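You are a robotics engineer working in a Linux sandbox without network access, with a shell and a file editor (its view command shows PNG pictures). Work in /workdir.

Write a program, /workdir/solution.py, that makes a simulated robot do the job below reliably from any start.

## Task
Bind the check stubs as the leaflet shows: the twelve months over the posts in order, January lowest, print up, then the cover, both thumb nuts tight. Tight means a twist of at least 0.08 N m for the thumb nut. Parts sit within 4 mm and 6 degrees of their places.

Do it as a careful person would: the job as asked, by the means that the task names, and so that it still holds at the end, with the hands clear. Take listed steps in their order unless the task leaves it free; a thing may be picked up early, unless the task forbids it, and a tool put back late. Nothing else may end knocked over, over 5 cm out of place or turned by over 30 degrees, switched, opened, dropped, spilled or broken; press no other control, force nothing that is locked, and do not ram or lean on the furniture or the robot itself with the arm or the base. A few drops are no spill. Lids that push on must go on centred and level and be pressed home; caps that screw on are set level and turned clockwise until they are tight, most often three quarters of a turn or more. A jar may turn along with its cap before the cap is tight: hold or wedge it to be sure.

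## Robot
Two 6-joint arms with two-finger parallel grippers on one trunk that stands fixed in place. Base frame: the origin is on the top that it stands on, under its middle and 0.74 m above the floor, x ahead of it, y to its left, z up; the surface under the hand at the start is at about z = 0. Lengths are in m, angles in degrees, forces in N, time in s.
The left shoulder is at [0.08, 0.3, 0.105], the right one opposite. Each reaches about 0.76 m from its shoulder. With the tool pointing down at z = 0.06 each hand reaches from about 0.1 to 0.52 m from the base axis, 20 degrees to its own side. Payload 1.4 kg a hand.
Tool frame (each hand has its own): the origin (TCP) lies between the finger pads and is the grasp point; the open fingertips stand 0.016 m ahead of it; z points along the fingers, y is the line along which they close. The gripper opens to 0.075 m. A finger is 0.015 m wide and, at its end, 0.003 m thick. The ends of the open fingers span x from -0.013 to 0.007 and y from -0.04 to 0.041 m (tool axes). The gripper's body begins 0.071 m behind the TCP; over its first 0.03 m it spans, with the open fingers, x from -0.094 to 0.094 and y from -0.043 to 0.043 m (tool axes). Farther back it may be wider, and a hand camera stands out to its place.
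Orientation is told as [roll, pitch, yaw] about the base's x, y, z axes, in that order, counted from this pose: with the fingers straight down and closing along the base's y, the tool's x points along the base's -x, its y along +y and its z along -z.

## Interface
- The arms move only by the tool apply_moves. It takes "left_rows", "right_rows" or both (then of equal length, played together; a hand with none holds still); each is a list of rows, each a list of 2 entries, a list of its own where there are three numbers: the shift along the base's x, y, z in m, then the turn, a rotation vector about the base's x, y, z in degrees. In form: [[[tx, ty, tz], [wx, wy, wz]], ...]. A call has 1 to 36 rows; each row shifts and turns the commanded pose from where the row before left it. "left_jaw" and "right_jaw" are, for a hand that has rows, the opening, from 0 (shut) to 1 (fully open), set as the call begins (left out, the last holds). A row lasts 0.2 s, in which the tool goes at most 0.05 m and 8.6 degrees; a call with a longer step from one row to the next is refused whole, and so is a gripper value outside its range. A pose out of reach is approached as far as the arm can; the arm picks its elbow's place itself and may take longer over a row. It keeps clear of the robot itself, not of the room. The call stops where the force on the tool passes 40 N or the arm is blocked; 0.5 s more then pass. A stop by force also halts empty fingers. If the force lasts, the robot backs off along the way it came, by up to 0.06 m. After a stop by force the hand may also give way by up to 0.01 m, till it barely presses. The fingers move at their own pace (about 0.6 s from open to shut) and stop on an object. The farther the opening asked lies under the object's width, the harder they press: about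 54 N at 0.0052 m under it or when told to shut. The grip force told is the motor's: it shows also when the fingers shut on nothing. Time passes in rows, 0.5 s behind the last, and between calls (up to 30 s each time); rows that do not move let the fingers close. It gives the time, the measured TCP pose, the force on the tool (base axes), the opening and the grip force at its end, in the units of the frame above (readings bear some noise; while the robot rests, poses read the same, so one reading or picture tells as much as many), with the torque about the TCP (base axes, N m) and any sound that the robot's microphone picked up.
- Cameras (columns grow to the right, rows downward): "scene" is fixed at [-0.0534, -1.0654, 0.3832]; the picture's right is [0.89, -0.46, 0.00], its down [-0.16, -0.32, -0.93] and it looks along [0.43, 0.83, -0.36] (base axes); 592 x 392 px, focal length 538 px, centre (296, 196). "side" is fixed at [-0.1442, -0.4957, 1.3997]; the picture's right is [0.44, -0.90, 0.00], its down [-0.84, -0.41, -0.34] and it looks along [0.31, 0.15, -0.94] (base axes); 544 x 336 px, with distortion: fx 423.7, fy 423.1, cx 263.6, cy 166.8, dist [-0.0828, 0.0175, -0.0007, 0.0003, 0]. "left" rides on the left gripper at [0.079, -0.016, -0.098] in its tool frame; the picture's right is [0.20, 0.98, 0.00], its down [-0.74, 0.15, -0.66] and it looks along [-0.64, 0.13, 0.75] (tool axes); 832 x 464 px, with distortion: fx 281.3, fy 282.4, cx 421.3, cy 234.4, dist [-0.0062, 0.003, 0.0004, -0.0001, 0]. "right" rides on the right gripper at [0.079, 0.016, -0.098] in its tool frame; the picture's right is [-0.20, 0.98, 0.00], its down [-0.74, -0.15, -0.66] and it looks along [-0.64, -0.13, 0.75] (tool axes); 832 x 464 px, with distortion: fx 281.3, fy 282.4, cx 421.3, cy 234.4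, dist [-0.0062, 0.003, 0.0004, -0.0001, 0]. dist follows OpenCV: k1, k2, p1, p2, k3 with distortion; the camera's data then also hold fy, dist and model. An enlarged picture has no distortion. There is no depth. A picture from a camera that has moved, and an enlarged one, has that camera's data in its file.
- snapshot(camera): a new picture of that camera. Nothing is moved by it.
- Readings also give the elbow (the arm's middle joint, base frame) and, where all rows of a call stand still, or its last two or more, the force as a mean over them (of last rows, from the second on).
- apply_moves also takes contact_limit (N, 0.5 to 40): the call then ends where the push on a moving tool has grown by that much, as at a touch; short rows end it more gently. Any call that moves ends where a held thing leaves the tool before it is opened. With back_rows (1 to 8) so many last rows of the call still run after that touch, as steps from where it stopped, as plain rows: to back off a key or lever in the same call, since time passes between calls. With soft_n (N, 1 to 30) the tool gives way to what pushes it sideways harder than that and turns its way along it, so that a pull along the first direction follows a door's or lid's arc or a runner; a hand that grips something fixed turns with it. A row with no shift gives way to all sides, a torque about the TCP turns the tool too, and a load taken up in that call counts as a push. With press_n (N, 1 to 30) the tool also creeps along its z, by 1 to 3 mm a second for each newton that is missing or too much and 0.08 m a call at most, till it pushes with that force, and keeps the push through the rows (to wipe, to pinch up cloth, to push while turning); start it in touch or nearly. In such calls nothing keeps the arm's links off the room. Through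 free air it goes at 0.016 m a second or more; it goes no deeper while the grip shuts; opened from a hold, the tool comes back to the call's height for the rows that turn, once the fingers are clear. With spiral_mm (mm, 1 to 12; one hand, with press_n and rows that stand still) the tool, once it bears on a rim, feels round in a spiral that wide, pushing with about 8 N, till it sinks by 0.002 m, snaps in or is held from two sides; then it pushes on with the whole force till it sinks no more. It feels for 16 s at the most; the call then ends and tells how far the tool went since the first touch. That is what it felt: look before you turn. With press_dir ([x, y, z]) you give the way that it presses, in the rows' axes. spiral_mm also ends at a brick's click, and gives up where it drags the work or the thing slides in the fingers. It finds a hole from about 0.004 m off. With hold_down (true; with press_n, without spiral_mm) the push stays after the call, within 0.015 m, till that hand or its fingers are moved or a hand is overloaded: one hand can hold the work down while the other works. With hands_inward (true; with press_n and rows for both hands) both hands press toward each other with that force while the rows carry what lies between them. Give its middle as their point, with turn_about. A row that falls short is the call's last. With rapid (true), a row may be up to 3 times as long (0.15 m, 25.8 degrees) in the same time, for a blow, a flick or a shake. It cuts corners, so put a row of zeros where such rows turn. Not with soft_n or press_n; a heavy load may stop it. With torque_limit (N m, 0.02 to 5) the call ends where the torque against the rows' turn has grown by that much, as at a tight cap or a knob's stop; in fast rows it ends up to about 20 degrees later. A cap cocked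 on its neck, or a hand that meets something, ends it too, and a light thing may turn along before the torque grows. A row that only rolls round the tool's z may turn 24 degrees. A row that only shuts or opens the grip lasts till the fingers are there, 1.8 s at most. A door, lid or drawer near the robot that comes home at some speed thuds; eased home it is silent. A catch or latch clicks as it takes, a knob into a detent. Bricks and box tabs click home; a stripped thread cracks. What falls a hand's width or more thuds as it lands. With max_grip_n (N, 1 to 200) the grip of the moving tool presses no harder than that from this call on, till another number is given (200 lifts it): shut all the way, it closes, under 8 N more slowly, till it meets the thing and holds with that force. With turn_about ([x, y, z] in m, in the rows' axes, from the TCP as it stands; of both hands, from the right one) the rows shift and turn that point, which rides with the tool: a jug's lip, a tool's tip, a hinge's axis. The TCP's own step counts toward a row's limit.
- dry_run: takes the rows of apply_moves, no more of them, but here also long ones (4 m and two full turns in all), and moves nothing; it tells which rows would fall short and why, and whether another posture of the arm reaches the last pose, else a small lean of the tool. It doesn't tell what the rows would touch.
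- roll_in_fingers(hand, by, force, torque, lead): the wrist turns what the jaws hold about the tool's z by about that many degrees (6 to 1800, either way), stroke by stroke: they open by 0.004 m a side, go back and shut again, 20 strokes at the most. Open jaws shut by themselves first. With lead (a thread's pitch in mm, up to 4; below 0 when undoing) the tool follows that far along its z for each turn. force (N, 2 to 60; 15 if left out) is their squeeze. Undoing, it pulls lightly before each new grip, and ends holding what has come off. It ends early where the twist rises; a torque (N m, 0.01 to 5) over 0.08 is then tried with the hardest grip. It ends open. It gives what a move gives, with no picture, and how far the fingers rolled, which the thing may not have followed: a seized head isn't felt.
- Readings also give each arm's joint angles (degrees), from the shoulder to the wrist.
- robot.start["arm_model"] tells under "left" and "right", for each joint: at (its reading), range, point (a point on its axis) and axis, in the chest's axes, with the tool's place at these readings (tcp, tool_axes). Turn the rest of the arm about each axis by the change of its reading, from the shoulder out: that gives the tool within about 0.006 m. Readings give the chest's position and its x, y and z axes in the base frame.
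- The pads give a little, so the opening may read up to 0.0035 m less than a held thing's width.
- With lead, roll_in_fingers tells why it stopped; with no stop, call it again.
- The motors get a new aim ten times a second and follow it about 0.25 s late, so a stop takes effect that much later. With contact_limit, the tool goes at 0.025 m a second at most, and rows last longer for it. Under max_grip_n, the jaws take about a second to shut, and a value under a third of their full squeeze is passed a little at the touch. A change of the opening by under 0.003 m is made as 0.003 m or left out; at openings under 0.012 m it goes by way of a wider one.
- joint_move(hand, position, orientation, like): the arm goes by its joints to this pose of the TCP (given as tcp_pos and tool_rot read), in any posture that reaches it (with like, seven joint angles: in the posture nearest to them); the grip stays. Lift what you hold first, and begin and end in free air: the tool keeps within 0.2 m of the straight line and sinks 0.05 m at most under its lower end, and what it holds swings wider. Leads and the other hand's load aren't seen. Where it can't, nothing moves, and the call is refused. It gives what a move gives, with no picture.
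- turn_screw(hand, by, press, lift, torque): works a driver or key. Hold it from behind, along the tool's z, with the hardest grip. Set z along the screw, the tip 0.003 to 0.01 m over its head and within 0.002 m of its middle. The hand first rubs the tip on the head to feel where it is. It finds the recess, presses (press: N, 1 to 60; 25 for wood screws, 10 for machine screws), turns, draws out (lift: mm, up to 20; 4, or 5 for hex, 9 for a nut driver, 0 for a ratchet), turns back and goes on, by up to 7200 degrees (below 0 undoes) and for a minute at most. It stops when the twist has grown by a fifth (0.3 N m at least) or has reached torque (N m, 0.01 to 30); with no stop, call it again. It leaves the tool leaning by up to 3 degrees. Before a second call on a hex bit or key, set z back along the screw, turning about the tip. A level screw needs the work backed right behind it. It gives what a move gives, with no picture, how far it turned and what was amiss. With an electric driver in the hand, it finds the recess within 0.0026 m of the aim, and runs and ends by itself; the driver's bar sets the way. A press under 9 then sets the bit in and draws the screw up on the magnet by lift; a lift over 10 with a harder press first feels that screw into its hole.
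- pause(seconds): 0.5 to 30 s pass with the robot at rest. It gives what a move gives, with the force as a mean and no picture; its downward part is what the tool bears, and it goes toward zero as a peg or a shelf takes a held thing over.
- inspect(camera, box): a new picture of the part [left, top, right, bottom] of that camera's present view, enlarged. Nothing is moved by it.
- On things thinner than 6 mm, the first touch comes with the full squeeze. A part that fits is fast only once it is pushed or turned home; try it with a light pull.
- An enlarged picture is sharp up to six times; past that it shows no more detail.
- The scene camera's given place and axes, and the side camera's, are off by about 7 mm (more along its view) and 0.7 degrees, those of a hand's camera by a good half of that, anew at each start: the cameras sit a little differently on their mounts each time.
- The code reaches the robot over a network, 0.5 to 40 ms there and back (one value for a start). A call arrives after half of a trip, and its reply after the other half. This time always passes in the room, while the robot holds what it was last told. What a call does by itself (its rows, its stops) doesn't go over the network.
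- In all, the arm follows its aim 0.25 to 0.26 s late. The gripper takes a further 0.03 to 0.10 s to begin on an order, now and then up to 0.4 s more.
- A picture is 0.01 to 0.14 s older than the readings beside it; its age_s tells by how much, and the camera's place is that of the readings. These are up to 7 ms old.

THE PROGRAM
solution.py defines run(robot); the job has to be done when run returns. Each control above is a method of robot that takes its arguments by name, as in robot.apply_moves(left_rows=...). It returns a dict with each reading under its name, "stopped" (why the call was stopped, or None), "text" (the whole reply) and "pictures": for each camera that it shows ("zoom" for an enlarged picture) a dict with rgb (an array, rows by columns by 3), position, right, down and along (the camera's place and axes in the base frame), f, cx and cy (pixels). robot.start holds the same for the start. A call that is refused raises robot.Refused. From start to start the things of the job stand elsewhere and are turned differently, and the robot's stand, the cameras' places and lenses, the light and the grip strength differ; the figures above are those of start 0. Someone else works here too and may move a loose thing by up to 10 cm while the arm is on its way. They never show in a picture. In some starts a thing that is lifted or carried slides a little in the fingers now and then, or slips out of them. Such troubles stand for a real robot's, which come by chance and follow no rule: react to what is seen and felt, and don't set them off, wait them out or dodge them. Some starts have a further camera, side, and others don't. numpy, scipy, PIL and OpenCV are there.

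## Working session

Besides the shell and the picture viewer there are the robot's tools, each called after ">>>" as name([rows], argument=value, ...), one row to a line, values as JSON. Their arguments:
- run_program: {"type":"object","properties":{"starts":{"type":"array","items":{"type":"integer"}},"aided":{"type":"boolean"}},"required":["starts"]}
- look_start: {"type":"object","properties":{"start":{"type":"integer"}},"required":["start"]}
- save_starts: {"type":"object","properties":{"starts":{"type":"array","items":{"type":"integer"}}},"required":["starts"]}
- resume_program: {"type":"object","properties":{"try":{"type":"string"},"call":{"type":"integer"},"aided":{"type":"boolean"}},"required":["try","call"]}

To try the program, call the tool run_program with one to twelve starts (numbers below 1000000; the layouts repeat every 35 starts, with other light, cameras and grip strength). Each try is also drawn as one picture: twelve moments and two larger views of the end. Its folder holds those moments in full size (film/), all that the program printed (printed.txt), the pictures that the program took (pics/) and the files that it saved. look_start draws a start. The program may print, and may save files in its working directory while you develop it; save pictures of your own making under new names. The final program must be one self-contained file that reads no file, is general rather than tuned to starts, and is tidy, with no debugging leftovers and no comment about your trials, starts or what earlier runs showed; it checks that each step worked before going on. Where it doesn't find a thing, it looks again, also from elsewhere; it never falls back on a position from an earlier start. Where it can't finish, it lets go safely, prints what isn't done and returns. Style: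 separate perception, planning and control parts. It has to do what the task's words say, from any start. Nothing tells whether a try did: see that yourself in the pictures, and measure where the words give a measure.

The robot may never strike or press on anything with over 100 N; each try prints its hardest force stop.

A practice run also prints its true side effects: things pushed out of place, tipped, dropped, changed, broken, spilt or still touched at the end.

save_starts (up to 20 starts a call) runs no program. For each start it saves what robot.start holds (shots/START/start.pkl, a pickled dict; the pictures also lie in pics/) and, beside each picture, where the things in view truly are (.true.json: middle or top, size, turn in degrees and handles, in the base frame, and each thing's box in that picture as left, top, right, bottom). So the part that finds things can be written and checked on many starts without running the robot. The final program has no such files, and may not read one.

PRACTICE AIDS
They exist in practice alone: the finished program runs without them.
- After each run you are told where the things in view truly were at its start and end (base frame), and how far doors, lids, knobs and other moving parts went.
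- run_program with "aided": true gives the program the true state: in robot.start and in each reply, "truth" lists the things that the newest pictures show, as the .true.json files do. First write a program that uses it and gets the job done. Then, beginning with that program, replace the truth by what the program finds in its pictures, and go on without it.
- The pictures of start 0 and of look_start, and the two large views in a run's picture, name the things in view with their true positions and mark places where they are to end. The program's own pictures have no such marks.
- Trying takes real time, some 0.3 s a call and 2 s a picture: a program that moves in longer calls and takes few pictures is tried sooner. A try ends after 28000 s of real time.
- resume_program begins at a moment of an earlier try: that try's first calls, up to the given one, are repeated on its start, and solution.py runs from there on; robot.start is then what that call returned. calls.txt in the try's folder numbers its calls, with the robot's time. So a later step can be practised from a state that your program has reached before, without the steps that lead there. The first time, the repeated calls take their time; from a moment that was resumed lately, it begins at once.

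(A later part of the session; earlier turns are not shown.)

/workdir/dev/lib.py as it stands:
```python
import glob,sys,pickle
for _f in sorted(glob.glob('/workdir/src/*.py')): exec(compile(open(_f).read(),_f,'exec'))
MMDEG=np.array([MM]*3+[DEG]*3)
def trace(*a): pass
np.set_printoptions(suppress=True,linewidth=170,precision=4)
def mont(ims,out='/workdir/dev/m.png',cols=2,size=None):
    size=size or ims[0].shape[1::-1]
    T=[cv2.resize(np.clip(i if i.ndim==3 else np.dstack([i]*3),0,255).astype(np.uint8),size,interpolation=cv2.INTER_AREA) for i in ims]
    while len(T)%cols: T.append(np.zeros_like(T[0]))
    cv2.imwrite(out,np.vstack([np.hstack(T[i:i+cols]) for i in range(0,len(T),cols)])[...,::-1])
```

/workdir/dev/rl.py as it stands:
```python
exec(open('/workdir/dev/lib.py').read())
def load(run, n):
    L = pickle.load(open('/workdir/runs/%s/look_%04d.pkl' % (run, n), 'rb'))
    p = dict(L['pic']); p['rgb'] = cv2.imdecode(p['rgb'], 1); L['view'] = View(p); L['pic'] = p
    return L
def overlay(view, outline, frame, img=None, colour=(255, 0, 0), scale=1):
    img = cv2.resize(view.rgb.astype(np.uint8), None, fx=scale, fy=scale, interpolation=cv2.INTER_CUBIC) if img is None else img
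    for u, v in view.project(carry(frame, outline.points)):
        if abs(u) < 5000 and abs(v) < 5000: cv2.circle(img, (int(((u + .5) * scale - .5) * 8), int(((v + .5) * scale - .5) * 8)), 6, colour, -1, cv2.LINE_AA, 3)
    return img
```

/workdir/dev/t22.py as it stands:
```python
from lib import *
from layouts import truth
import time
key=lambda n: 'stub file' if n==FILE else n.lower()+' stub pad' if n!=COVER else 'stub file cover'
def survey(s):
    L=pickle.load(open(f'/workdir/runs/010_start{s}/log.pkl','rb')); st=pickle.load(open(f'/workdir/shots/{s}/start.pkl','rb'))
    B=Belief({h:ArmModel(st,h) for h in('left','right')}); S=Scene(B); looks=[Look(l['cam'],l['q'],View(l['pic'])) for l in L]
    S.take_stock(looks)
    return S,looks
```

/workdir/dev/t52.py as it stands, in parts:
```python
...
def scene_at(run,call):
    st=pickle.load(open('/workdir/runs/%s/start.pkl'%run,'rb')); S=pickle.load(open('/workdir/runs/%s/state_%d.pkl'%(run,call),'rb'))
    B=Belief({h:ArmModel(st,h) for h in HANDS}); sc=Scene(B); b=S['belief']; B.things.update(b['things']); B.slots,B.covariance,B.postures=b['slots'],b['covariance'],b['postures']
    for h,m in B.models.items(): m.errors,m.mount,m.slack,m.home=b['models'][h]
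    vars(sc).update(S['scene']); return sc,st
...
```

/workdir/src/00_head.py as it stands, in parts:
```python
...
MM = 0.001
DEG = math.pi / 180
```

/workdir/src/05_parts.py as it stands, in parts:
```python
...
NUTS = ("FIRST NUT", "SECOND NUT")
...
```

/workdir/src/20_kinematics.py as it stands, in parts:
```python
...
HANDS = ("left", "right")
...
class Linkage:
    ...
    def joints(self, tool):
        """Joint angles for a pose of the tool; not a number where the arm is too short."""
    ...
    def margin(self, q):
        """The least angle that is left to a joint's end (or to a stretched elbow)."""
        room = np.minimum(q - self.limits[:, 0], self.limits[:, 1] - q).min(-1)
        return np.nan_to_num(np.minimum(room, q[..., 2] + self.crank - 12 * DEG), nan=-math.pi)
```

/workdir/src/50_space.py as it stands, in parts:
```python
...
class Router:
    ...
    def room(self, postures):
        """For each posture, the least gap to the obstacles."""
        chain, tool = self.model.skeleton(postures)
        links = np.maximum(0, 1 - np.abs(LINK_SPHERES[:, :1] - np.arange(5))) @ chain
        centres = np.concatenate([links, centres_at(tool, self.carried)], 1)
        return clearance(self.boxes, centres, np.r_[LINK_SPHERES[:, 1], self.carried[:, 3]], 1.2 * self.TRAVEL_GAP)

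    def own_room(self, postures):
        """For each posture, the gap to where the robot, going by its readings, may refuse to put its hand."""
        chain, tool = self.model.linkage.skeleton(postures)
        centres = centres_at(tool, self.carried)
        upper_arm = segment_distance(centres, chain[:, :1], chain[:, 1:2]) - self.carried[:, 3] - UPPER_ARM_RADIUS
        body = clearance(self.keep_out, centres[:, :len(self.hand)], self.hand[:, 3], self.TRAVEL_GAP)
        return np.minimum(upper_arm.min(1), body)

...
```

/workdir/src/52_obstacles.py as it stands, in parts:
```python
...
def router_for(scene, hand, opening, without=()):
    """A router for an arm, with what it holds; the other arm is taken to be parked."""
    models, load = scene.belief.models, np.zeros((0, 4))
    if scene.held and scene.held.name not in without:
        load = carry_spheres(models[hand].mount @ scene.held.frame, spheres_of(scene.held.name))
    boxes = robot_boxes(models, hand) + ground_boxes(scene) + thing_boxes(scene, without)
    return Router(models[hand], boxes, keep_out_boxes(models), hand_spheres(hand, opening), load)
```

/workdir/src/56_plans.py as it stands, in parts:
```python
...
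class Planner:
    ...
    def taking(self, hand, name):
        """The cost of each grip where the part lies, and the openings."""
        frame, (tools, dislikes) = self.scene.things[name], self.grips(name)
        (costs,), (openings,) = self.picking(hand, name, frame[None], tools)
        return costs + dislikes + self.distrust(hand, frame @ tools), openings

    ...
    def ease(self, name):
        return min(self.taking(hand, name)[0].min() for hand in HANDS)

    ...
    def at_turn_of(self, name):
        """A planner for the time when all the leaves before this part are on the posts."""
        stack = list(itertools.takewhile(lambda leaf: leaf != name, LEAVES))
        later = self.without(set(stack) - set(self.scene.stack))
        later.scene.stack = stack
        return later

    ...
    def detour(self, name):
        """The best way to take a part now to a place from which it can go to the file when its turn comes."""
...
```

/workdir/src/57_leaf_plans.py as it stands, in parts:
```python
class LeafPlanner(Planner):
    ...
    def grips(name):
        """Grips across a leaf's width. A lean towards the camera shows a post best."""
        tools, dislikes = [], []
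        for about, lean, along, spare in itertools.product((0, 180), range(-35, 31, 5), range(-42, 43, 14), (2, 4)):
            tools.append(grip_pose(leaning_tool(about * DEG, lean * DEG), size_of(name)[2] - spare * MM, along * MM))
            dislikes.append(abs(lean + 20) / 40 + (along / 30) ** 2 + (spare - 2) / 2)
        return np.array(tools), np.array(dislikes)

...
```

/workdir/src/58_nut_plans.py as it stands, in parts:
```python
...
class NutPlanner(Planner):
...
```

```bash
cd /workdir; cat src/56_plans.py; sed -n 20,75p src/58_nut_plans.py
```

```text
APPROACH = 45 * MM
HOVER, ENTRY = 8 * MM, 9 * MM


@dataclass
class Grip:
    """How a hand is to take a part: the tool's pose in the part's frame, and the opening to come with."""
    hand: str
    tool: np.ndarray
    opening: float


@dataclass
class Move:
    """A grip, and the pose to let the part go at; without a pose it goes to the file. A slid part is not lifted."""
    cost: float = math.inf
    grip: Grip = None
    spot: np.ndarray = None
    slid: bool = False


def leaning_tool(about, lean):
    """The tool pointing down, leant about its closing line and then turned about the upright."""
    return rotation(Z * about) @ rotation(Y * lean) @ TOOL_DOWN


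def grip_pose(turn, depth, along=0.0):
    """The tool's pose with that turn, the fingertips `depth` below the part's top and `along` its x."""
    lowest = (FINGER_TIP * [1, 0, 1] @ turn[2]).min()
    return pose(X * along - turn[:, 2] * [1, 1, 0] * 12 * MM - Z * (depth + lowest), turn)


def varied_best(costs, tools, count=6):
    """Indices of a few cheap tool poses that differ from each other."""
    costs, chosen = costs.copy(), []
    while len(chosen) < count and np.isfinite(costs.min()):
        chosen.append(costs.argmin())
        costs[np.linalg.norm(tools - tools[chosen[-1]], axis=(1, 2)) < 0.3] = np.inf
    return np.array(chosen, int)


class Planner:
    """Chooses how to take a part so that it can be brought to the file, at once or after setting it down.

    A planner for a kind of part adds `grips` (tool poses and how much each is disliked) and their `delivery` costs.
    """
    SIDE_ROOMS = (6.5 * MM, 3.5 * MM)
    DETOUR, DEAD_END = 3.0, 50.0
    REACH_OF_STACK = 0.3

    def __init__(self, scene):
        self.scene = scene
        self.failed = []

    def picking(self, hand, name, frames, tools):
        """For a part at each of the frames and each tool pose: the cost of taking it so, and the opening."""
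        tools = frames[:, None] @ tools
        costs, openings = np.full(tools.shape[:2], np.inf), np.zeros(tools.shape[:2])
        for rank, room in enumerate(self.SIDE_ROOMS):
            opening, wanted = size_of(name)[1] + 2 * room, np.isinf(costs)
            router = router_for(self.scene, hand, opening, [name])
            costs[wanted], openings[wanted] = router.strain(tools[wanted]) + 0.7 * rank, opening
            wanted &= np.isfinite(costs)
            costs[wanted] += router.strain(raised(APPROACH) @ tools[wanted], 3 * MM) / 2
        return costs, openings

    def taking(self, hand, name):
        """The cost of each grip where the part lies, and the openings."""
        frame, (tools, dislikes) = self.scene.things[name], self.grips(name)
        (costs,), (openings,) = self.picking(hand, name, frame[None], tools)
        return costs + dislikes + self.distrust(hand, frame @ tools), openings

    def distrust(self, hand, tools):
        """What tool poses cost for being like those of grips that have failed."""
        return sum(1.5 * np.exp(-np.linalg.norm((tools - tool) * [1, 1, 1, 8], axis=(1, 2)) / 0.4)
                   for failed_hand, tool in self.failed if failed_hand == hand)

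    def ease(self, name):
        return min(self.taking(hand, name)[0].min() for hand in HANDS)

    def without(self, names):
        """A planner for the table without these parts."""
        planner = copy.copy(self)
        planner.scene = copy.copy(self.scene)
        planner.scene.things = {name: frame for name, frame in self.scene.things.items() if name not in names}
        return planner

    def at_turn_of(self, name):
        """A planner for the time when all the leaves before this part are on the posts."""
        stack = list(itertools.takewhile(lambda leaf: leaf != name, LEAVES))
        later = self.without(set(stack) - set(self.scene.stack))
        later.scene.stack = stack
        return later

    def direct(self, name):
        """The best way to take a part straight to the file."""
        tools, best = self.grips(name)[0], Move()
        for hand in HANDS:
            costs, openings = self.taking(hand, name)
            costs += self.delivery(hand, name)
            if costs.min() < best.cost:
                best = Move(costs.min(), Grip(hand, tools[costs.argmin()], openings[costs.argmin()]))
        return best

    def detour(self, name):
        """The best way to take a part now to a place from which it can go to the file when its turn comes."""
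        tools, best = self.grips(name)[0], Move()
        spots = self.spots(name)
        onward = self.at_turn_of(name).onward(name, spots)
        for hand in HANDS:
            costs, openings = self.taking(hand, name)
            chosen = varied_best(costs, tools)
            totals = self.picking(hand, name, spots, tools[chosen])[0] + costs[chosen] + onward[:, None] + self.DETOUR
            if totals.min(initial=np.inf) < best.cost:
                spot, index = np.unravel_index(totals.argmin(), totals.shape)
                best = Move(totals.min(), Grip(hand, tools[chosen[index]], openings[chosen[index]]), spots[spot])
        return best

    def onward(self, name, spots):
        """The cost of getting a part that is let go at each of these poses to the file."""
        rests = np.array([self.rest(name, spot) for spot in spots]).reshape(-1, 4, 4)
        (tools, dislikes), onward = self.grips(name), self.DEAD_END + 10 * (1 - rests[:, 2, 2])
        for hand in HANDS:
            costs = self.delivery(hand, name) + dislikes
            chosen = varied_best(costs, tools)
            totals = self.picking(hand, name, rests, tools[chosen])[0] + costs[chosen]
            onward = np.minimum(onward, totals.min(1, initial=np.inf))
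        return onward + np.linalg.norm(spots[:, :2, 3] - self.scene.things[FILE][:2, 3], axis=1)

    def plan(self, name):
        direct = self.direct(name)
        return direct if direct.cost < self.DETOUR + 1 else min(direct, self.detour(name), key=lambda move: move.cost)

    def precaution(self, name):
        """A move that takes a part away while it can be, if the growing stack would wall it in; else None."""
        if math.dist(self.scene.things[name][:2, 3], self.scene.things[FILE][:2, 3]) > self.REACH_OF_STACK:
            return None
        later = self.at_turn_of(name).ease(name)
        if later > self.DETOUR and self.ease(name) < later - 0.5:
            move = self.detour(name)
            return move if move.cost < self.DEAD_END else None
        return None

    def hindrances(self, name):
        """The loose parts that keep the fingers from this one, the worst first."""
        apart = {other: math.dist(self.scene.things[other][:3, 3], self.scene.things[name][:3, 3])
                 for other in self.scene.loose_parts() if other != name}
        near = [other for other in apart if apart[other] < COVER_SIZE[0] + 10 * MM]
        if np.isinf(self.without(near).ease(name)):
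            return []
        return sorted(near, key=lambda other: (self.without([other]).ease(name), apart[other]))

    def way_out(self, hand, name, tool):
        """The best pose to set a part down at that is held with this tool pose, and from how high it has to drop."""
        spots = self.spots(name)
        onward = self.at_turn_of(name).onward(name, spots)
        for drop in (0.0, 5 * MM, 12 * MM):
            costs = self.picking(hand, name, raised(drop) @ spots, tool[None])[0][:, 0] + onward
            if np.isfinite(costs.min(initial=np.inf)):
                return spots[costs.argmin()], drop
        return None, None

    def spots(self, name, count=400):
        """Level poses for a part, on the mat or before it, with room around."""
        scene, reach = self.scene, MAT_SIZE[:2] / 2 - 30 * MM
        drawn = np.random.default_rng(2).uniform([-reach[0] - 0.12, -reach[1], -math.pi], [*reach, math.pi], (4000, 3))
        spots = np.array([scene.mat @ flat_pose(x, y, size_of(name)[2], yaw) for x, y, yaw in drawn])
        spheres = spheres_of(name)
        boxes = thing_boxes(scene, [name]) + robot_boxes(scene.belief.models, None)
        gaps = clearance(boxes, centres_at(spots, spheres), spheres[:, 3])
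        free = []
        for spot in spots[(gaps > 12 * MM) & (spots[:, 0, 3] > 0.1)]:
            ground = scene.ground_under(name, spot)
            if ground is not None and len(free) < count:
                free.append(raised(ground - MAT_TOP) @ spot)
        return np.array(free).reshape(-1, 4, 4)

    def rest(self, name, spot):
        """Where a part that is let go at a pose comes to lie."""
        return spot
                                  for lean in self.SCREWING_LEANS])
        others = np.array([NUT_MIDDLE @ pose(turn=leaning_tool(0, lean)) @ raised(-12 * MM)
                           for lean in self.OTHER_LEANS])
        self.tools = (self.SPINS @ np.concatenate([self.screwing, others])[:, None]).reshape(-1, 4, 4)
        self.dislikes = np.r_[np.abs(self.SCREWING_LEANS + 10 * DEG) / (30 * DEG), np.ones(len(others))]

    def grips(self, name):
        """Grips across a nut's knurl, from all sides."""
        return self.tools, np.repeat(self.dislikes, len(self.SPINS))

    def delivery(self, hand, name):
        costs = [stroke.cost for stroke in self.strokes(hand, name, self.screwing)]
        return np.repeat(costs + [np.inf] * len(self.OTHER_LEANS), len(self.SPINS))

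    def strokes(self, hand, name, tools):
        """For each tool pose in the nut's frame, the best stroke with it."""
        router = router_for(self.scene, hand, NUT_SIZE[1] + 2 * self.SIDE_ROOMS[0], [name])
        spun = self.SPINS[:, None] @ tools
        strain = sum(router.strain(self.scene.seat(name) @ raised(height) @ spun, 0.0) / 2
                     for height in (NUT_HOME, self.OVERHEAD))
        lengths = (12, 10, 8, 6, 4, 2)
        costs = np.array([sum(np.roll(strain, -k, 0) for k in range(steps + 1)) / (steps + 1) + 6 / steps - 0.5
                          for steps in lengths])
        best = zip(*np.unravel_index(costs.reshape(-1, len(tools)).argmin(0), costs.shape[:2]), itertools.count())
        return [Stroke(costs[length, first, index], hand, spun[first, index], lengths[length] * self.SPIN)
                for length, first, index in best]

    def best_stroke(self, name):
        """The best stroke of either hand for a nut that sits on its post."""
        options = [(stroke.cost + dislike, stroke) for hand in HANDS
                   for stroke, dislike in zip(self.strokes(hand, name, self.screwing), self.dislikes)]
        return min(options, key=lambda option: option[0])[1]

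    def spots(self, name, count=400):
        """A nut may also be let go on its rim: it then falls upright or, if tipped farther, onto its side."""
        spots, tips = [], itertools.cycle((0, 0, 0, 25, 110))
        for spot, tip, spin in zip(super().spots(name, count), tips, itertools.cycle(self.SPINS)):
            frame = NUT_MIDDLE @ pose(turn=rotation(X * tip * DEG)) @ spin @ inverse(NUT_MIDDLE)
            spots.append(raised((nut_height(frame) - NUT_SIZE[2]) / 2) @ spot @ frame)
        return np.array(spots).reshape(-1, 4, 4)

    def rest(self, name, spot):
        return fallen_flat(spot)
```

```bash
cd /workdir; sed -n 110,240p src/62_worker.py; cat src/63_courier.py; sed -n 22,80p src/52_obstacles.py
```

```text
            for goal in list(self.viewpoints[hand].sweep(self.router(hand), count)):
                if self.visit(hand, goal):
                    yield

    def look_around(self, point, radius, count):
        """Goes to so many different postures that show a point from nearby, and pauses at each."""
        tried = []
        for _ in range(count):
            options = {hand: self.viewpoints[hand].close_to(self.router(hand), point, radius, tried)
                       for hand in self.free_hands()}
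            hand = max(options, key=lambda hand: options[hand][1] * (1.5 if hand == self.arm.hand else 1))
            model, goal = self.arms[hand].model, options[hand][0]
            tried.append((model.forward(goal) @ model.mount)[:3, 3])
            if self.visit(hand, goal):
                yield

    def look_back(self, name, count):
        """Goes to postures that show the surroundings of the place where a thing was last seen."""
        if name in self.scene.last_seen:
            yield from self.look_around(np.r_[self.scene.last_seen[name][:2, 3], MAT_TOP + 10 * MM], 0.1, count)

    def survey(self):
        for hand, arm in self.arms.items():
            arm.follow([posture(hand, self.LIFTED), posture(hand, PARKED)])
        for count in (5, 7, 9):
            with contextlib.suppress(Setback):
                looks = [self.picture() for _ in self.sweep(count)]
                if self.scene.take_stock(looks) and FILE in self.scene.things:
                    return looks
        raise Setback("the file was not found")

    def search_file(self):
        looks = []
        for _ in itertools.chain(self.look_back(FILE, 4), self.sweep(5)):
            looks.append(self.look(strict=False)[0])
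            if len(looks) > 1 and self.scene.find_file(looks[-6:]):
                return
        raise Setback("the file was not found")

    # ---- handling

    def tool_for(self, frame):
        """The tool's pose that brings the held part to a pose."""
        return frame @ inverse(self.arm.model.mount @ self.scene.held.frame)

    def held_pose(self):
        return self.arm.camera @ self.scene.held.frame

    def check_hold(self):
        held = self.scene.held
        if held and abs(self.arm.opening - size_of(held.name)[1] + 1 * MM) > 5 * MM:
            self.scene.lose(held.name, self.held_pose())
            self.scene.held = None
            raise Setback(f"{held.name} is not in the fingers")

    def tool_over(self, name, grip, height):
        return raised(height) @ self.scene.things[name] @ grip.tool

    def approach(self, name, grip):
        self.use(grip.hand).set_jaws(grip.opening)
        self.travel(self.arm.model.joints(self.tool_over(name, grip, APPROACH)))

    def pick(self, name, grip, confirm):
        """Takes up a part that has been approached. `confirm` looks at it and raises a setback if it has moved."""
        arm, above = self.arm, functools.partial(self.tool_over, name, grip)
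        start = arm.tool
        try:
            self.lower_to(above(size_of(name)[2] + 4 * MM))
            confirm(name)
            arm.settle(above(size_of(name)[2] + 3 * MM), 1.2 * MM, 2)
            self.lower_to(above(0))
            if not arm.settle(above(0), 1.0 * MM, 4) and not arm.settle(above(0), 3 * MM, 2):
                raise Setback(f"the fingers did not get down beside {name}")
            self.close_on(name)
        finally:
            arm.rise(start[2, 3], 8 * MM)
        self.check_hold()

    def slide(self, name, grip, spot):
        """Bears on a leaf that has been approached with the fingertips, and slides it to a spot."""
        arm, shift = self.arm, pose(spot[:3, 3] - self.scene.things[name][:3, 3])
        start = arm.tool
        try:
            self.lower_to(self.tool_over(name, grip, 4 * MM))
            arm.press(self.SLIDING_PRESS)
            touch = arm.tool
            arm.line(shift @ touch, 0.2, **pressing(self.SLIDING_PRESS))
            self.belief.place(name, arm.tool @ inverse(touch) @ self.scene.things[name], Scene.SET_DOWN)
        finally:
            arm.rise(start[2, 3])
        self.look(discover=True)

    def close_on(self, name):
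        opening = self.arm.opening
        self.arm.set_jaws(0, self.NUT_SQUEEZE if name in NUTS else self.LEAF_SQUEEZE)
        self.scene.held = Held(name, inverse(self.arm.camera) @ self.scene.things[name])
        try:
            self.check_hold()
        except Setback:
            self.arm.set_jaws(opening)
            raise
        self.belief.forget(name)

    def let_go(self, room):
        """Opens the fingers by that much on either side; gives the part's name and where it was let go."""
        name, frame = self.scene.held.name, self.held_pose()
        self.scene.held = None
        self.arm.set_jaws(size_of(name)[1] + 2 * room)
        return name, frame

    def lay_down(self):
        """Lowers the held part straight down until it meets something, and lets it go there."""
        start = self.arm.tool
        self.ease_to(raised(-lowest_of(self.scene.held.name, self.held_pose())) @ start)
        self.let_go(4 * MM)
        self.arm.rise(start[2, 3])

    def set_down(self, tool, rest):
        """Lets the held part go with the tool at a pose, or higher if the part has slid; it is to lie at `rest`."""
        self.travel(self.arm.model.joints(raised(APPROACH) @ tool))
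        self.look(strict=False)
        name, frame = self.scene.held.name, tool @ self.arm.model.mount @ self.scene.held.frame
        self.ease_to(raised(max(lowest_of(name, rest) - lowest_of(name, frame), 0) + 0.5 * MM) @ tool)
        frame = self.let_go(4 * MM)[1]
        shift = (frame - rest) @ np.r_[0, 0, -size_of(name)[2] / 2, 1]
        self.belief.place(name, pose(shift[:3] * [1, 1, 0]) @ rest, Scene.SET_DOWN)
        self.arm.line(raised(APPROACH) @ self.arm.tool)
class Courier:
    """Brings parts to the file. For each kind of part there is one that adds `search`, `confirm` and `deliver`."""

    def __init__(self, worker, planner):
        self.worker, self.scene, self.planner = worker, worker.scene, planner

    def carry_out(self, name, move):
        trace("MOVE", name, move.cost, move.grip.hand, move.grip.tool[:3, 2], move.grip.tool[:3, 3] / MM, move.grip.opening, move.spot is not None and move.spot[:3, 3], "SLID" * move.slid)
        self.planner.failed.append((move.grip.hand, self.scene.things[name] @ move.grip.tool))
        self.worker.approach(name, move.grip)
        self.confirm(name, widely=True)
        if move.slid:
            return self.worker.slide(name, move.grip, move.spot)
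        self.worker.pick(name, move.grip, self.confirm)
        self.worker.look()
        if move.spot is None:
            self.deliver(name)
        else:
            self.worker.set_down(move.spot @ move.grip.tool, self.planner.rest(name, move.spot))
        self.planner.failed.pop()

    def put_aside(self, name):
        """Sets the held part down on a free spot."""
        self.worker.look(strict=False)
        spot, drop = self.planner.way_out(self.worker.arm.hand, name, self.worker.tool_for(np.eye(4)))
        if spot is None:
            raise Setback(f"no place found to set {name} down")
        self.worker.set_down(self.worker.tool_for(raised(drop) @ spot), self.planner.rest(name, spot))

    def sight_file(self):
        """Looks for the file or its top leaf, farther off if need be; the file is lost if neither is seen."""
        for times in (8, 0):
            if self.worker.look()[1] & set(self.scene.filed()):
                return
            self.scene.jostle(times)
        self.scene.lose_file()
        raise Setback("the file is not where it was")
            chain, tool = model.skeleton(posture(other, PARKED))
            boxes += [capsule(start, end, 45 * MM) for start, end in zip(chain, chain[1:])]
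            boxes += [capsule(chain[0], chain[0] + Z * 0.02, 62 * MM),
                      Box(tool, (-0.1, -0.06, -0.19), (0.11, 0.06, 0.02))]
    return boxes


def keep_out_boxes(models):
    """The room round the mast and the arms' feet that the robot keeps its hands out of."""
    boxes = [capsule(Z * 0, Z * 0.045, 56 * MM), capsule(Z * 0.09, np.array([-0.2, 0.0, 0.7]), 36 * MM)]
    for foot in (model.linkage.foot for model in models.values()):
        boxes += [capsule(foot - X * 0.004, foot + (-0.004, 0, 0.096), 68 * MM),
                  capsule(foot + (0, -0.077, 0.028), foot + (0, 0.077, 0.028), 47 * MM)]
    return boxes


def ground_boxes(scene):
    table = Box(np.eye(4), (-1, -2, -0.1), (2, 2, 0))
    if scene.mat is None:
        return [table]
    return [table, Box(scene.mat, MAT_SIZE * [-0.5, -0.5, -1], MAT_SIZE * [0.5, 0.5, 0])]


def file_boxes(scene):
    """The posts and the stack; while the file is lost, all the room to which it may have been moved."""
    if FILE not in scene.things:
        return [Box(scene.last_seen[FILE], (-0.17, -0.14, 0), (0.17, 0.14, POST_HEIGHT + NUT_SIZE[2]))]
    file, half = scene.things[FILE], COVER_SIZE * [0.5, 0.5, 0]
    posts = [Box(file, post, post + Z * (POST_HEIGHT - POST_RADIUS), POST_RADIUS + PART_ROUNDING) for post in HOLES]
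    return posts + [Box(file, -half, half + Z * stack_height(scene.stack))]


def thing_boxes(scene, without=()):
    """All that stands on the table; until the file is first found, all the room in which something might."""
    if FILE not in scene.things and FILE not in scene.last_seen:
        return [Box(np.eye(4), (0.22, -2, 0), (2, 2, MAT_TOP + BASE_SIZE[2] + POST_HEIGHT + 15 * MM)),
                Box(np.eye(4), (-1, -2, 0), (2, 2, CLOTH_HEIGHT)), leaning_board(pose((0.44, 0, 0)), 2)]
    boxes = [Box(frame, *bounds_of(name), PART_ROUNDING)
             for name, frame in scene.bodies().items() if name not in without]
    boxes += file_boxes(scene) + [leaning_board(scene.leaflet, LEAFLET_WIDTH / 2 + 10 * MM)]
    for frame, size in scene.cloths:
        for inset, height in ((8 * MM, 0.4 * CLOTH_HEIGHT), (35 * MM, CLOTH_HEIGHT)):
            boxes.append(Box(frame, np.r_[inset - size / 2, 0], np.r_[size / 2 - inset, height]))
    return boxes


def router_for(scene, hand, opening, without=()):
    """A router for an arm, with what it holds; the other arm is taken to be parked."""
    models, load = scene.belief.models, np.zeros((0, 4))
    if scene.held and scene.held.name not in without:
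        load = carry_spheres(models[hand].mount @ scene.held.frame, spheres_of(scene.held.name))
    boxes = robot_boxes(models, hand) + ground_boxes(scene) + thing_boxes(scene, without)
    return Router(models[hand], boxes, keep_out_boxes(models), hand_spheres(hand, opening), load)
```

```bash
cd /workdir; cat dev/t52.py | head -40; cat > dev/t60.py <<'F'
import sys; sys.path.insert(0,'/workdir/dev')
exec(open('/workdir/dev/t52.py').read().split('\nif __name__')[0].split('#MAIN')[0])
F
ls runs/030_start262/state_* | tr '\n' ' '
```

```text
exec(open('/workdir/dev/rl.py').read())
def scene_at(run,call):
    st=pickle.load(open('/workdir/runs/%s/start.pkl'%run,'rb')); S=pickle.load(open('/workdir/runs/%s/state_%d.pkl'%(run,call),'rb'))
    B=Belief({h:ArmModel(st,h) for h in HANDS}); sc=Scene(B); b=S['belief']; B.things.update(b['things']); B.slots,B.covariance,B.postures=b['slots'],b['covariance'],b['postures']
    for h,m in B.models.items(): m.errors,m.mount,m.slack,m.home=b['models'][h]
    vars(sc).update(S['scene']); return sc,st
if __name__=='__main__':
  for call in (29,146,506):
    sc,st=scene_at('024_start207',call); P=NutPlanner(sc)
    for n in NUTS:
        if n not in sc.things: print(call,n,'unknown'); continue
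        print(call,n,sc.things[n][:3,3],'ease',P.ease(n),'later',P.at_turn_of(n).ease(n))
        c,o=P.taking('right',n); tools=P.grips(n)[0]; r=router_for(sc,'right',.032,[n])
        for i in np.argsort(c)[:6]:
            t=sc.things[n]@tools[i]; q=r.model.joints(t)[None]
            print('   ',round(c[i],2),t[:3,2],'own %.1f room %.1f'%(r.own_room(q)[0]/MM,r.room(q)[0]/MM),np.round(q[0]/DEG))
        mv=P.plan(n); print('  plan',mv.cost,mv.spot is not None)
runs/030_start262/state_107.pkl runs/030_start262/state_139.pkl runs/030_start262/state_168.pkl runs/030_start262/state_197.pkl runs/030_start262/state_223.pkl runs/030_start262/state_251.pkl runs/030_start262/state_254.pkl runs/030_start262/state_256.pkl runs/030_start262/state_284.pkl runs/030_start262/state_29.pkl runs/030_start262/state_316.pkl runs/030_start262/state_343.pkl runs/030_start262/state_371.pkl runs/030_start262/state_398.pkl runs/030_start262/state_426.pkl runs/030_start262/state_436.pkl runs/030_start262/state_440.pkl runs/030_start262/state_443.pkl runs/030_start262/state_446.pkl runs/030_start262/state_449.pkl runs/030_start262/state_452.pkl runs/030_start262/state_455.pkl runs/030_start262/state_458.pkl runs/030_start262/state_46.pkl runs/030_start262/state_461.pkl runs/030_start262/state_464.pkl runs/030_start262/state_467.pkl runs/030_start262/state_470.pkl runs/030_start262/state_473.pkl runs/030_start262/state_476.pkl runs/030_start262/state_479.pkl runs/030_start262/state_77.pkl 
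```

```bash
cd /workdir; cat dev/rl.py; cat > dev/t60.py <<'F'
__name__='x'
exec(open('/workdir/dev/t52.py').read())
for call in (29,168,284,343,426,436):
    sc,st=scene_at('030_start262',call); P=NutPlanner(sc)
    if call==29: print(sc.belief.models['left'].linkage.foot, sc.belief.models['left'].linkage.limits/DEG)
    for n in NUTS:
        if n not in sc.things: print(call,n,'unknown'); continue
        print(call,len(sc.stack),n,sc.things[n][:3,3],sc.things[n][:3,2],'ease %.2f later %.2f'%(P.ease(n),P.at_turn_of(n).ease(n)), 'detour %.1f'%P.detour(n).cost)
        if call in(29,436):
          for hand in HANDS:
            c,o=P.taking(hand,n); tools=P.grips(n)[0]; r=router_for(sc,hand,.026,[n])
            for i in np.argsort(c)[:2]:
                t=sc.things[n]@tools[i]; q=r.model.joints(t)[None]
                print('   ',hand,round(c[i],2),t[:3,2],'own %.1f room %.1f'%(r.own_room(q)[0]/MM,r.room(q)[0]/MM),np.round(q[0]/DEG))
F
python3 dev/t60.py
```

```text
exec(open('/workdir/dev/lib.py').read())
def load(run, n):
    L = pickle.load(open('/workdir/runs/%s/look_%04d.pkl' % (run, n), 'rb'))
    p = dict(L['pic']); p['rgb'] = cv2.imdecode(p['rgb'], 1); L['view'] = View(p); L['pic'] = p
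    return L
def overlay(view, outline, frame, img=None, colour=(255, 0, 0), scale=1):
    img = cv2.resize(view.rgb.astype(np.uint8), None, fx=scale, fy=scale, interpolation=cv2.INTER_CUBIC) if img is None else img
    for u, v in view.project(carry(frame, outline.points)):
        if abs(u) < 5000 and abs(v) < 5000: cv2.circle(img, (int(((u + .5) * scale - .5) * 8), int(((v + .5) * scale - .5) * 8)), 6, colour, -1, cv2.LINE_AA, 3)
    return img
[0.06 0.3  0.  ] [[-173.  148.]
 [ -88.  118.]
 [   2.  175.]
 [ -88.   88.]
 [ -88.   88.]
 [-118.  118.]]
29 0 FIRST NUT [0.1426 0.2634 0.0125] [0.0026 0.0018 1.    ] ease inf later inf detour inf
    left inf [ 0.5638 -0.0949 -0.8205] own -52.6 room -30.5 [-52. -78. 162.  68. -23. -39.]
    left inf [ 0.5203 -0.2382 -0.8201] own -77.1 room -41.1 [-22. -84. 163.  67.   0.  -0.]
    right inf [ 0.5638 -0.0949 -0.8205] own nan room 26.4 [88. nan nan nan nan 98.]
    right inf [ 0.5203 -0.2382 -0.8201] own nan room 26.4 [ 88.  nan  nan  nan  nan 115.]
29 0 SECOND NUT [0.1845 0.2077 0.0188] [ 0.0015 -0.0001  1.    ] ease 0.00 later 0.00 detour 3.6
    left 0.0 [-0.1447 -0.0982 -0.9846] own 22.0 room 3.7 [-41. -22. 145.  61.   9. 104.]
    left 0.0 [-0.1143 -0.1319 -0.9846] own 22.0 room 3.7 [-41. -23. 145.  58.   9.  88.]
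    right 0.33 [ 0.1459  0.3087 -0.9399] own 22.0 room 3.8 [77. 51. 52. 56.  3. 11.]
    right 0.33 [ 0.2208  0.2601 -0.94  ] own 22.0 room 3.8 [77. 52. 49. 59.  8. 26.]
168 4 FIRST NUT [0.1425 0.2634 0.0125] [0.0031 0.0017 1.    ] ease inf later inf detour inf
168 4 SECOND NUT [0.1844 0.2076 0.0187] [ 0.0017 -0.0001  1.    ] ease 0.00 later 0.00 detour 3.6
284 8 FIRST NUT [0.1425 0.2632 0.0124] [0.0031 0.0015 1.    ] ease inf later inf detour inf
284 8 SECOND NUT [0.1844 0.2075 0.0187] [ 0.0017 -0.0001  1.    ] ease 0.00 later 0.00 detour 3.6
343 10 FIRST NUT [0.1425 0.2632 0.0124] [0.003  0.0015 1.    ] ease inf later inf detour inf
343 10 SECOND NUT [0.1845 0.2075 0.0187] [ 0.0017 -0.0002  1.    ] ease 0.00 later 0.00 detour 3.6
426 FIRST NUT unknown
426 13 SECOND NUT [0.1845 0.2074 0.0187] [ 0.0017 -0.0001  1.    ] ease 0.00 later 0.00 detour 3.6
436 13 FIRST NUT [0.1409 0.2631 0.0137] [0.001  0.0028 1.    ] ease 3.56 later 3.56 detour 7.2
    left 3.56 [-0.001  -0.0028 -1.    ] own -1.5 room 1.7 [-11. -30. 151.  60.  -1. -33.]
    left 4.78 [ 0.0804  0.0284 -0.9964] own -8.1 room 1.6 [-15. -36. 153.  60.  -4. -37.]
    right inf [ 0.5656 -0.0929 -0.8195] own nan room 26.4 [88. nan nan nan nan 98.]
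    right inf [ 0.5228 -0.2364 -0.819 ] own nan room 26.4 [ 88.  nan  nan  nan  nan 116.]
436 13 SECOND NUT [0.1845 0.2074 0.0187] [ 0.0017 -0.0001  1.    ] ease 0.00 later 0.00 detour 3.6
    left 0.0 [ 0.0119 -0.173  -0.9849] own 12.2 room 2.2 [-40. -23. 145.  51.   6.  44.]
    left 0.0 [-0.0334 -0.1706 -0.9848] own 22.0 room 3.6 [-41. -23. 144.  53.   8.  58.]
    right 0.33 [ 0.0609  0.3364 -0.9397] own 22.0 room 3.8 [76. 51. 53. 55. -2. -4.]
    right 0.33 [-0.0283  0.3411 -0.9396] own 22.0 room 3.8 [ 75.  51.  51.  57.  -8. -18.]
```

```bash
cd /workdir; cat > dev/t60.py <<'F'
__name__='x'
exec(open('/workdir/dev/t52.py').read())
for call in (29,436):
    sc,st=scene_at('030_start262',call); P=NutPlanner(sc); n=NUTS[0]
    print(sc.things[n][:3,3])
    leans=np.r_[P.SCREWING_LEANS,P.OTHER_LEANS]/DEG
    for hand in HANDS:
        r=router_for(sc,hand,.026,[n]); tools=(sc.things[n]@P.tools).reshape(len(leans),-1,4,4)
        for lean,t in zip(leans,tools):
            q=r.model.joints(t); m=r.model.linkage.margin(q); ok=m>0
            if not ok.any(): continue
            own=r.own_room(q[ok]); room=r.room(q[ok]); i=np.argmax(np.minimum(own+0.005,room))
            print(call,hand,'lean %.0f'%lean,ok.sum(),'own %.1f room %.1f margin %.1f'%(own[i]/MM,room[i]/MM,m[ok][i]/DEG),np.round(t[ok][i][:3,2],2),np.round(q[ok][i]/DEG))
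F
python3 dev/t60.py; sed -n 1,8p src/52_obstacles.py; grep -n "PARKED =" src/*.py
```

```text
[0.1426 0.2634 0.0125]
29 left lean -35 10 own -27.3 room -6.6 margin 0.4 [-0.1  -0.57 -0.82] [ 15. -31. 154.  75.  29. 118.]
29 left lean -30 11 own -24.7 room -13.6 margin 8.8 [ 0.31  0.38 -0.87] [ -55.  -38.  154.   72.  -30. -109.]
29 left lean -25 13 own -21.0 room -8.5 margin 4.8 [ 0.17  0.38 -0.91] [ -45.  -36.  153.   72.  -25. -113.]
29 left lean -20 14 own -20.9 room -8.5 margin 14.7 [ 0.14  0.31 -0.94] [ -36.  -39.  154.   70.  -21. -103.]
29 left lean -15 15 own -18.6 room -1.0 margin 19.2 [ 0.24  0.09 -0.97] [-26. -47. 156.  61. -12. -47.]
29 left lean -10 17 own -12.3 room -0.1 margin 20.5 [ 0.16  0.06 -0.99] [-19. -41. 155.  60.  -8. -41.]
29 left lean -5 17 own -5.8 room -0.0 margin 22.0 [ 0.08  0.03 -1.  ] [-14. -36. 153.  59.  -4. -36.]
29 left lean 0 19 own -1.8 room 0.2 margin 23.7 [-0. -0. -1.] [-11. -29. 151.  59.  -2. -33.]
29 left lean 5 21 own -0.8 room 0.3 margin 25.5 [-0.08 -0.03 -1.  ] [ -8. -23. 150.  59.   1. -29.]
29 left lean 10 21 own 1.7 room -0.3 margin 27.6 [-0.17 -0.06 -0.98] [ -5. -17. 147.  60.   3. -27.]
29 left lean 15 23 own 5.4 room -0.7 margin 27.4 [-0.24 -0.09 -0.97] [ -3. -11. 145.  61.   4. -24.]
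29 left lean 20 23 own 9.5 room -1.2 margin 26.2 [-0.32 -0.12 -0.94] [ -1.  -5. 143.  62.   5. -22.]
29 left lean 30 23 own -8.2 room -4.3 margin 26.3 [ 0.08  0.49 -0.87] [-69.  -1. 145.  62. -16.  26.]
29 left lean 50 23 own -13.3 room -24.8 margin 21.3 [ 0.12  0.75 -0.64] [-75.  23. 138.  67. -20.  16.]
29 left lean 60 22 own -33.2 room -43.0 margin 21.4 [ 0.36  0.79 -0.5 ] [-87.  31. 139.  67. -25.  14.]
29 left lean 90 14 own -37.6 room -82.4 margin 19.4 [ 0.81  0.58 -0.  ] [-114.   64.  136.   69.  -33.   -1.]
29 right lean -35 7 own -19.1 room -24.8 margin 20.8 [-0.34  0.46 -0.82] [ 77.  56.  47.  51. -27. -44.]
29 right lean -30 7 own -30.7 room -30.6 margin 18.3 [ 0.31  0.38 -0.87] [84. 57. 44. 52. 15. 30.]
29 right lean -25 3 own -24.2 room -32.1 margin 6.1 [ 0.17  0.38 -0.91] [83. 63. 32. 60.  6. 15.]
29 right lean 20 1 own -2.9 room -34.7 margin 2.9 [-0.27  0.22 -0.94] [ 72.  67.  29.  75. -20. 112.]
29 right lean 30 2 own 12.2 room -13.7 margin 7.0 [-0.39  0.32 -0.87] [ 70.  61.  47.  61. -30. 111.]
29 right lean 50 2 own 12.9 room -32.6 margin 5.8 [-0.59  0.48 -0.64] [ 66.  58.  64.  39. -49. 112.]
29 right lean 60 2 own 13.6 room -43.5 margin 2.2 [-0.67  0.55 -0.5 ] [ 64.  59.  70.  27. -59. 116.]
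29 right lean -50 9 own -7.6 room -10.8 margin 65.3 [-0.08  0.76 -0.64] [ 78.  38.  91.   1. -14. -11.]
29 right lean -60 9 own -26.8 room -34.0 margin 55.3 [ 0.55  0.67 -0.5 ] [90. 39. 95. -8. 33. 23.]
29 right lean -90 9 own -67.2 room -64.6 margin 22.5 [ 0.81  0.58 -0.  ] [ 98.  55. 101. -65.  62.   1.]
[0.1409 0.2631 0.0137]
436 left lean -35 10 own -29.2 room -8.2 margin 0.4 [-0.09 -0.57 -0.82] [ 15. -32. 154.  76.  29. 118.]
436 left lean -30 11 own -25.7 room -14.4 margin 7.3 [ 0.31  0.39 -0.87] [ -56.  -38.  154.   73.  -30. -111.]
436 left lean -25 13 own -22.2 room -10.2 margin 3.5 [ 0.17  0.38 -0.91] [ -45.  -36.  153.   73.  -24. -114.]
436 left lean -20 14 own -22.2 room -4.1 margin 17.7 [ 0.34  0.03 -0.94] [-32. -55. 157.  62. -13. -38.]
436 left lean -15 15 own -20.5 room -2.9 margin 19.6 [ 0.24  0.09 -0.97] [-26. -47. 155.  62. -12. -48.]
436 left lean -10 17 own -14.4 room 1.8 margin 20.8 [ 0.16  0.06 -0.99] [-20. -42. 154.  61.  -8. -42.]
436 left lean -5 18 own -8.1 room 1.6 margin 22.2 [ 0.08  0.03 -1.  ] [-15. -36. 153.  60.  -4. -37.]
436 left lean 0 19 own -1.5 room 1.7 margin 23.8 [-0. -0. -1.] [-11. -30. 151.  60.  -1. -33.]
436 left lean 5 21 own -3.8 room -0.8 margin 24.2 [-0.07 -0.05 -1.  ] [ -2. -27. 151.  61.   1. -39.]
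436 left lean 10 21 own 2.0 room -0.6 margin 25.8 [-0.14 -0.1  -0.98] [  2. -21. 149.  61.   4. -35.]
436 left lean 15 23 own 5.9 room -0.3 margin 26.5 [-0.21 -0.15 -0.97] [  5. -15. 147.  61.   6. -32.]
436 left lean 20 23 own 6.0 room -0.0 margin 25.7 [-0.28 -0.2  -0.94] [  7.  -9. 146.  62.   8. -29.]
436 left lean 30 23 own 5.1 room -3.6 margin 24.3 [-0.41 -0.3  -0.86] [ 10.   3. 142.  64.  10. -24.]
436 left lean 50 23 own -14.3 room -23.6 margin 20.4 [ 0.12  0.75 -0.64] [-75.  22. 137.  68. -20.  16.]
436 left lean 60 22 own -31.9 room -41.8 margin 20.4 [ 0.35  0.79 -0.5 ] [-88.  31. 138.  68. -25.  14.]
436 left lean 90 13 own -20.9 room -81.3 margin 7.9 [ 0.41  0.91 -0.  ] [-88.  64. 125.  80. -28.  -0.]
436 right lean -35 7 own -20.0 room -25.7 margin 20.6 [-0.34  0.46 -0.82] [ 77.  56.  46.  51. -27. -44.]
436 right lean -30 7 own -31.7 room -31.8 margin 18.3 [ 0.31  0.39 -0.87] [85. 57. 44. 52. 15. 30.]
436 right lean -25 3 own -25.3 room -34.1 margin 6.1 [ 0.17  0.38 -0.91] [83. 63. 32. 60.  6. 15.]
436 right lean 20 1 own -3.6 room -35.9 margin 2.8 [-0.27  0.21 -0.94] [ 72.  67.  29.  75. -20. 112.]
436 right lean 30 2 own 11.1 room -39.3 margin 7.0 [-0.39  0.31 -0.87] [ 70.  61.  47.  61. -29. 111.]
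436 right lean 50 2 own -56.3 room -43.2 margin 8.6 [ 0.71  0.27 -0.64] [  98.   60.   59.   45.   48. -109.]
436 right lean 60 2 own 12.5 room -56.2 margin 2.3 [-0.67  0.54 -0.5 ] [ 64.  59.  70.  27. -59. 116.]
436 right lean -50 9 own -8.4 room -11.7 margin 65.1 [-0.08  0.76 -0.64] [ 79.  37.  91.   1. -14. -11.]
436 right lean -60 9 own -7.9 room -32.9 margin 67.2 [ 0.14  0.85 -0.5 ] [ 82.  34. 105. -21.   0.   1.]
436 right lean -90 9 own -15.7 room -63.5 margin 7.5 [ 0.16  0.99 -0.  ] [ 82.  47. 122. -81.   1.   0.]
PARKED = (-25, -10, 75, 80, 0, 0)
PART_ROUNDING = 1.5 * MM


def capsule(start, end, radius):
    return Box(pose(start, facing(end - start)), (0, 0, 0), (0, 0, norm(end - start)), radius)


src/52_obstacles.py:1:PARKED = (-25, -10, 75, 80, 0, 0)
```

```bash
cd /workdir; python3 - <<'F'
import json,glob
for s in (17,0,30,31):
    seen={}
    for f in glob.glob('shots/%d/pics/*.true.json'%s):
        d=json.load(open(f))
        for t in (d if isinstance(d,list) else d.get('things',d)):
            if 'nut' in t['name'] or 'may' in t['name'] or t['name']=='stub file': seen[(t['name'],tuple(t.get('middle',t.get('top'))))]=1
    print(s,list(seen))
F
cat dev/mock.py
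```

```text
from t22 import *
NOM=truth(3)
def true_frame(t,h):
    # tilt direction unknown: level at the highest point's height for tilted things
    return flat_pose(*t['centre'][:2],t['centre'][2]+h/2,t['yaw']*DEG)
def mock(s):
    st=pickle.load(open(f'/workdir/shots/{s}/start.pkl','rb')); T=truth(s); B=Belief({h:ArmModel(st,h) for h in HANDS}); S=Scene(B)
    for h,m in B.models.items(): B.trust_home(h,3*MM)
    d=np.median([np.subtract(T[k]['centre'],NOM[k]['centre'])[:2] for k in T if 'pad' in k and k in NOM and abs(T[k]['yaw']+90)<7 and abs(NOM[k]['yaw']+90)<7],0); d=np.round(d/.05)*.05
    S.mat=flat_pose(.299+d[0],-.097+d[1],MAT_TOP,0); S.leaflet=S.mat@pose((.164,-.235,-MAT_TOP)); S.cloths=[(S.mat@flat_pose(.02,-.46,-.006,0),np.array([.22,.18])),(S.mat@flat_pose(.24,.47,-.006,0),np.array([.24,.2]))]
    for n in LEAVES:
        if key(n) in T:
            f=true_frame(T[key(n)],size_of(n)[2]); f[2,3]=max(f[2,3],size_of(n)[2]+(MAT_TOP if S.ground_under(n,f)!=0 else 0)); B.place(n,f,np.zeros(6))
    B.place(FILE,flat_pose(*T['stub file']['centre'][:2],.018,T['stub file']['yaw']*DEG),np.zeros(6))
    for n,t in zip(NUTS,[t for k,t in T.items() if 'nut' in k]): B.place(n,true_frame(t,.013),np.zeros(6))
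    return S,st
def describe(g):
    z=g.tool[:3,2]; s=1 if g.tool[1,1]>0 else -1; return '%s%+d a%d'%(g.hand[0],s,round(-math.atan2(z[0]*s,-z[2])/DEG))
def act(S,P,n,mv):
    g,spot=mv.grip,mv.spot; m=S.belief.models[g.hand]; a=m.joints(raised(APPROACH)@S.things[n]@g.tool); txt=''
    if router_for(S,g.hand,g.opening).route(posture(g.hand,PARKED),a) is None: txt+=' NOROUTE1'
    if mv.slid: S.belief.place(n,spot,np.zeros(6)); return txt+' SLID>'
    c,lean,low=P.threading(g.hand,n,g.tool[None]); b=m.joints((P.over_posts(n,HOVER)@lean[0] if spot is None else raised(APPROACH)@spot)@g.tool)
    S.belief.forget(n); S.held=Held(n,inverse(g.tool@m.mount))
    if router_for(S,g.hand,.052).route(a,b) is None: txt+=' NOROUTE2'
    S.held=None; txt+=' '+describe(g)+' u%d'%(g.tool[0,3]/MM)
    if spot is None: return txt+' c%.1f f%d'%(mv.cost,(low[0]+POST_HEIGHT-stack_height(S.stack))/MM)
    S.belief.place(n,spot,np.zeros(6)); return txt+' >'
def act_nut(S,P,n,mv):
    g,spot=mv.grip,mv.spot; m=S.belief.models[g.hand]; a=m.joints(raised(APPROACH)@S.things[n]@g.tool); txt=''
    if router_for(S,g.hand,g.opening).route(posture(g.hand,PARKED),a) is None: txt+=' NOROUTE1'
    S.belief.forget(n); S.held=Held(n,inverse(g.tool@m.mount))
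    if spot is None: st,=P.strokes(g.hand,n,g.tool[None]); b=m.joints(S.seat(n)@raised(P.OVERHEAD)@st.tool)
    else: b=m.joints(raised(APPROACH)@spot@g.tool)
    if router_for(S,g.hand,.018).route(a,b) is None: txt+=' NOROUTE2'
    S.held=None; txt+=' %s l%d'%(g.hand[0],round(math.degrees(math.atan2(-g.tool[2,0],-g.tool[2,2]))))
    if spot is not None: S.belief.place(n,P.rest(n,spot),np.zeros(6)); return txt+' >'
    S.put_on_post(n,S.seat(n)@raised(NUT_HOME)); b=P.best_stroke(n)
    return txt+' c%.1f m%d S%s%d/%d c%.1f'%(mv.cost,round(st.angle/DEG),b.hand[0],round(math.degrees(math.atan2(-b.tool[2,0],-b.tool[2,2]))),round(b.angle/DEG),b.cost)
def shifted(S): pass
if __name__=='__main__':
  for s in map(int,sys.argv[1:]):
    S,st=mock(s); PL,PN=LeafPlanner(S),NutPlanner(S); out=[]; t=time.time()
    of=lambda n:(PN,act_nut) if n in NUTS else (PL,act)
    for n in LEAVES+NUTS:
        for o in S.loose_parts():
            mv=o!=n and of(o)[0].precaution(o)
            if mv: out.append('EARLY '+o[:3]+of(o)[1](S,of(o)[0],o,mv))
        txt=n[:3]; P,A=of(n)
        for k in range(3):
            mv=P.plan(n)
            if mv.grip is None: txt+=' NONE'; break
            txt+=A(S,P,n,mv)
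            if mv.spot is None: break
        if n in LEAVES: S.stack.append(n)
        if n==COVER: S.belief.place(COVER,S.things[FILE]@raised(stack_height(S.stack)),np.zeros(6))
        out.append(txt)
    print(s,'%.0fs'%(time.time()-t),' | '.join(out),flush=True)Traceback (most recent call last):
  File "<stdin>", line 7, in <module>
TypeError: 'NoneType' object is not iterable
```

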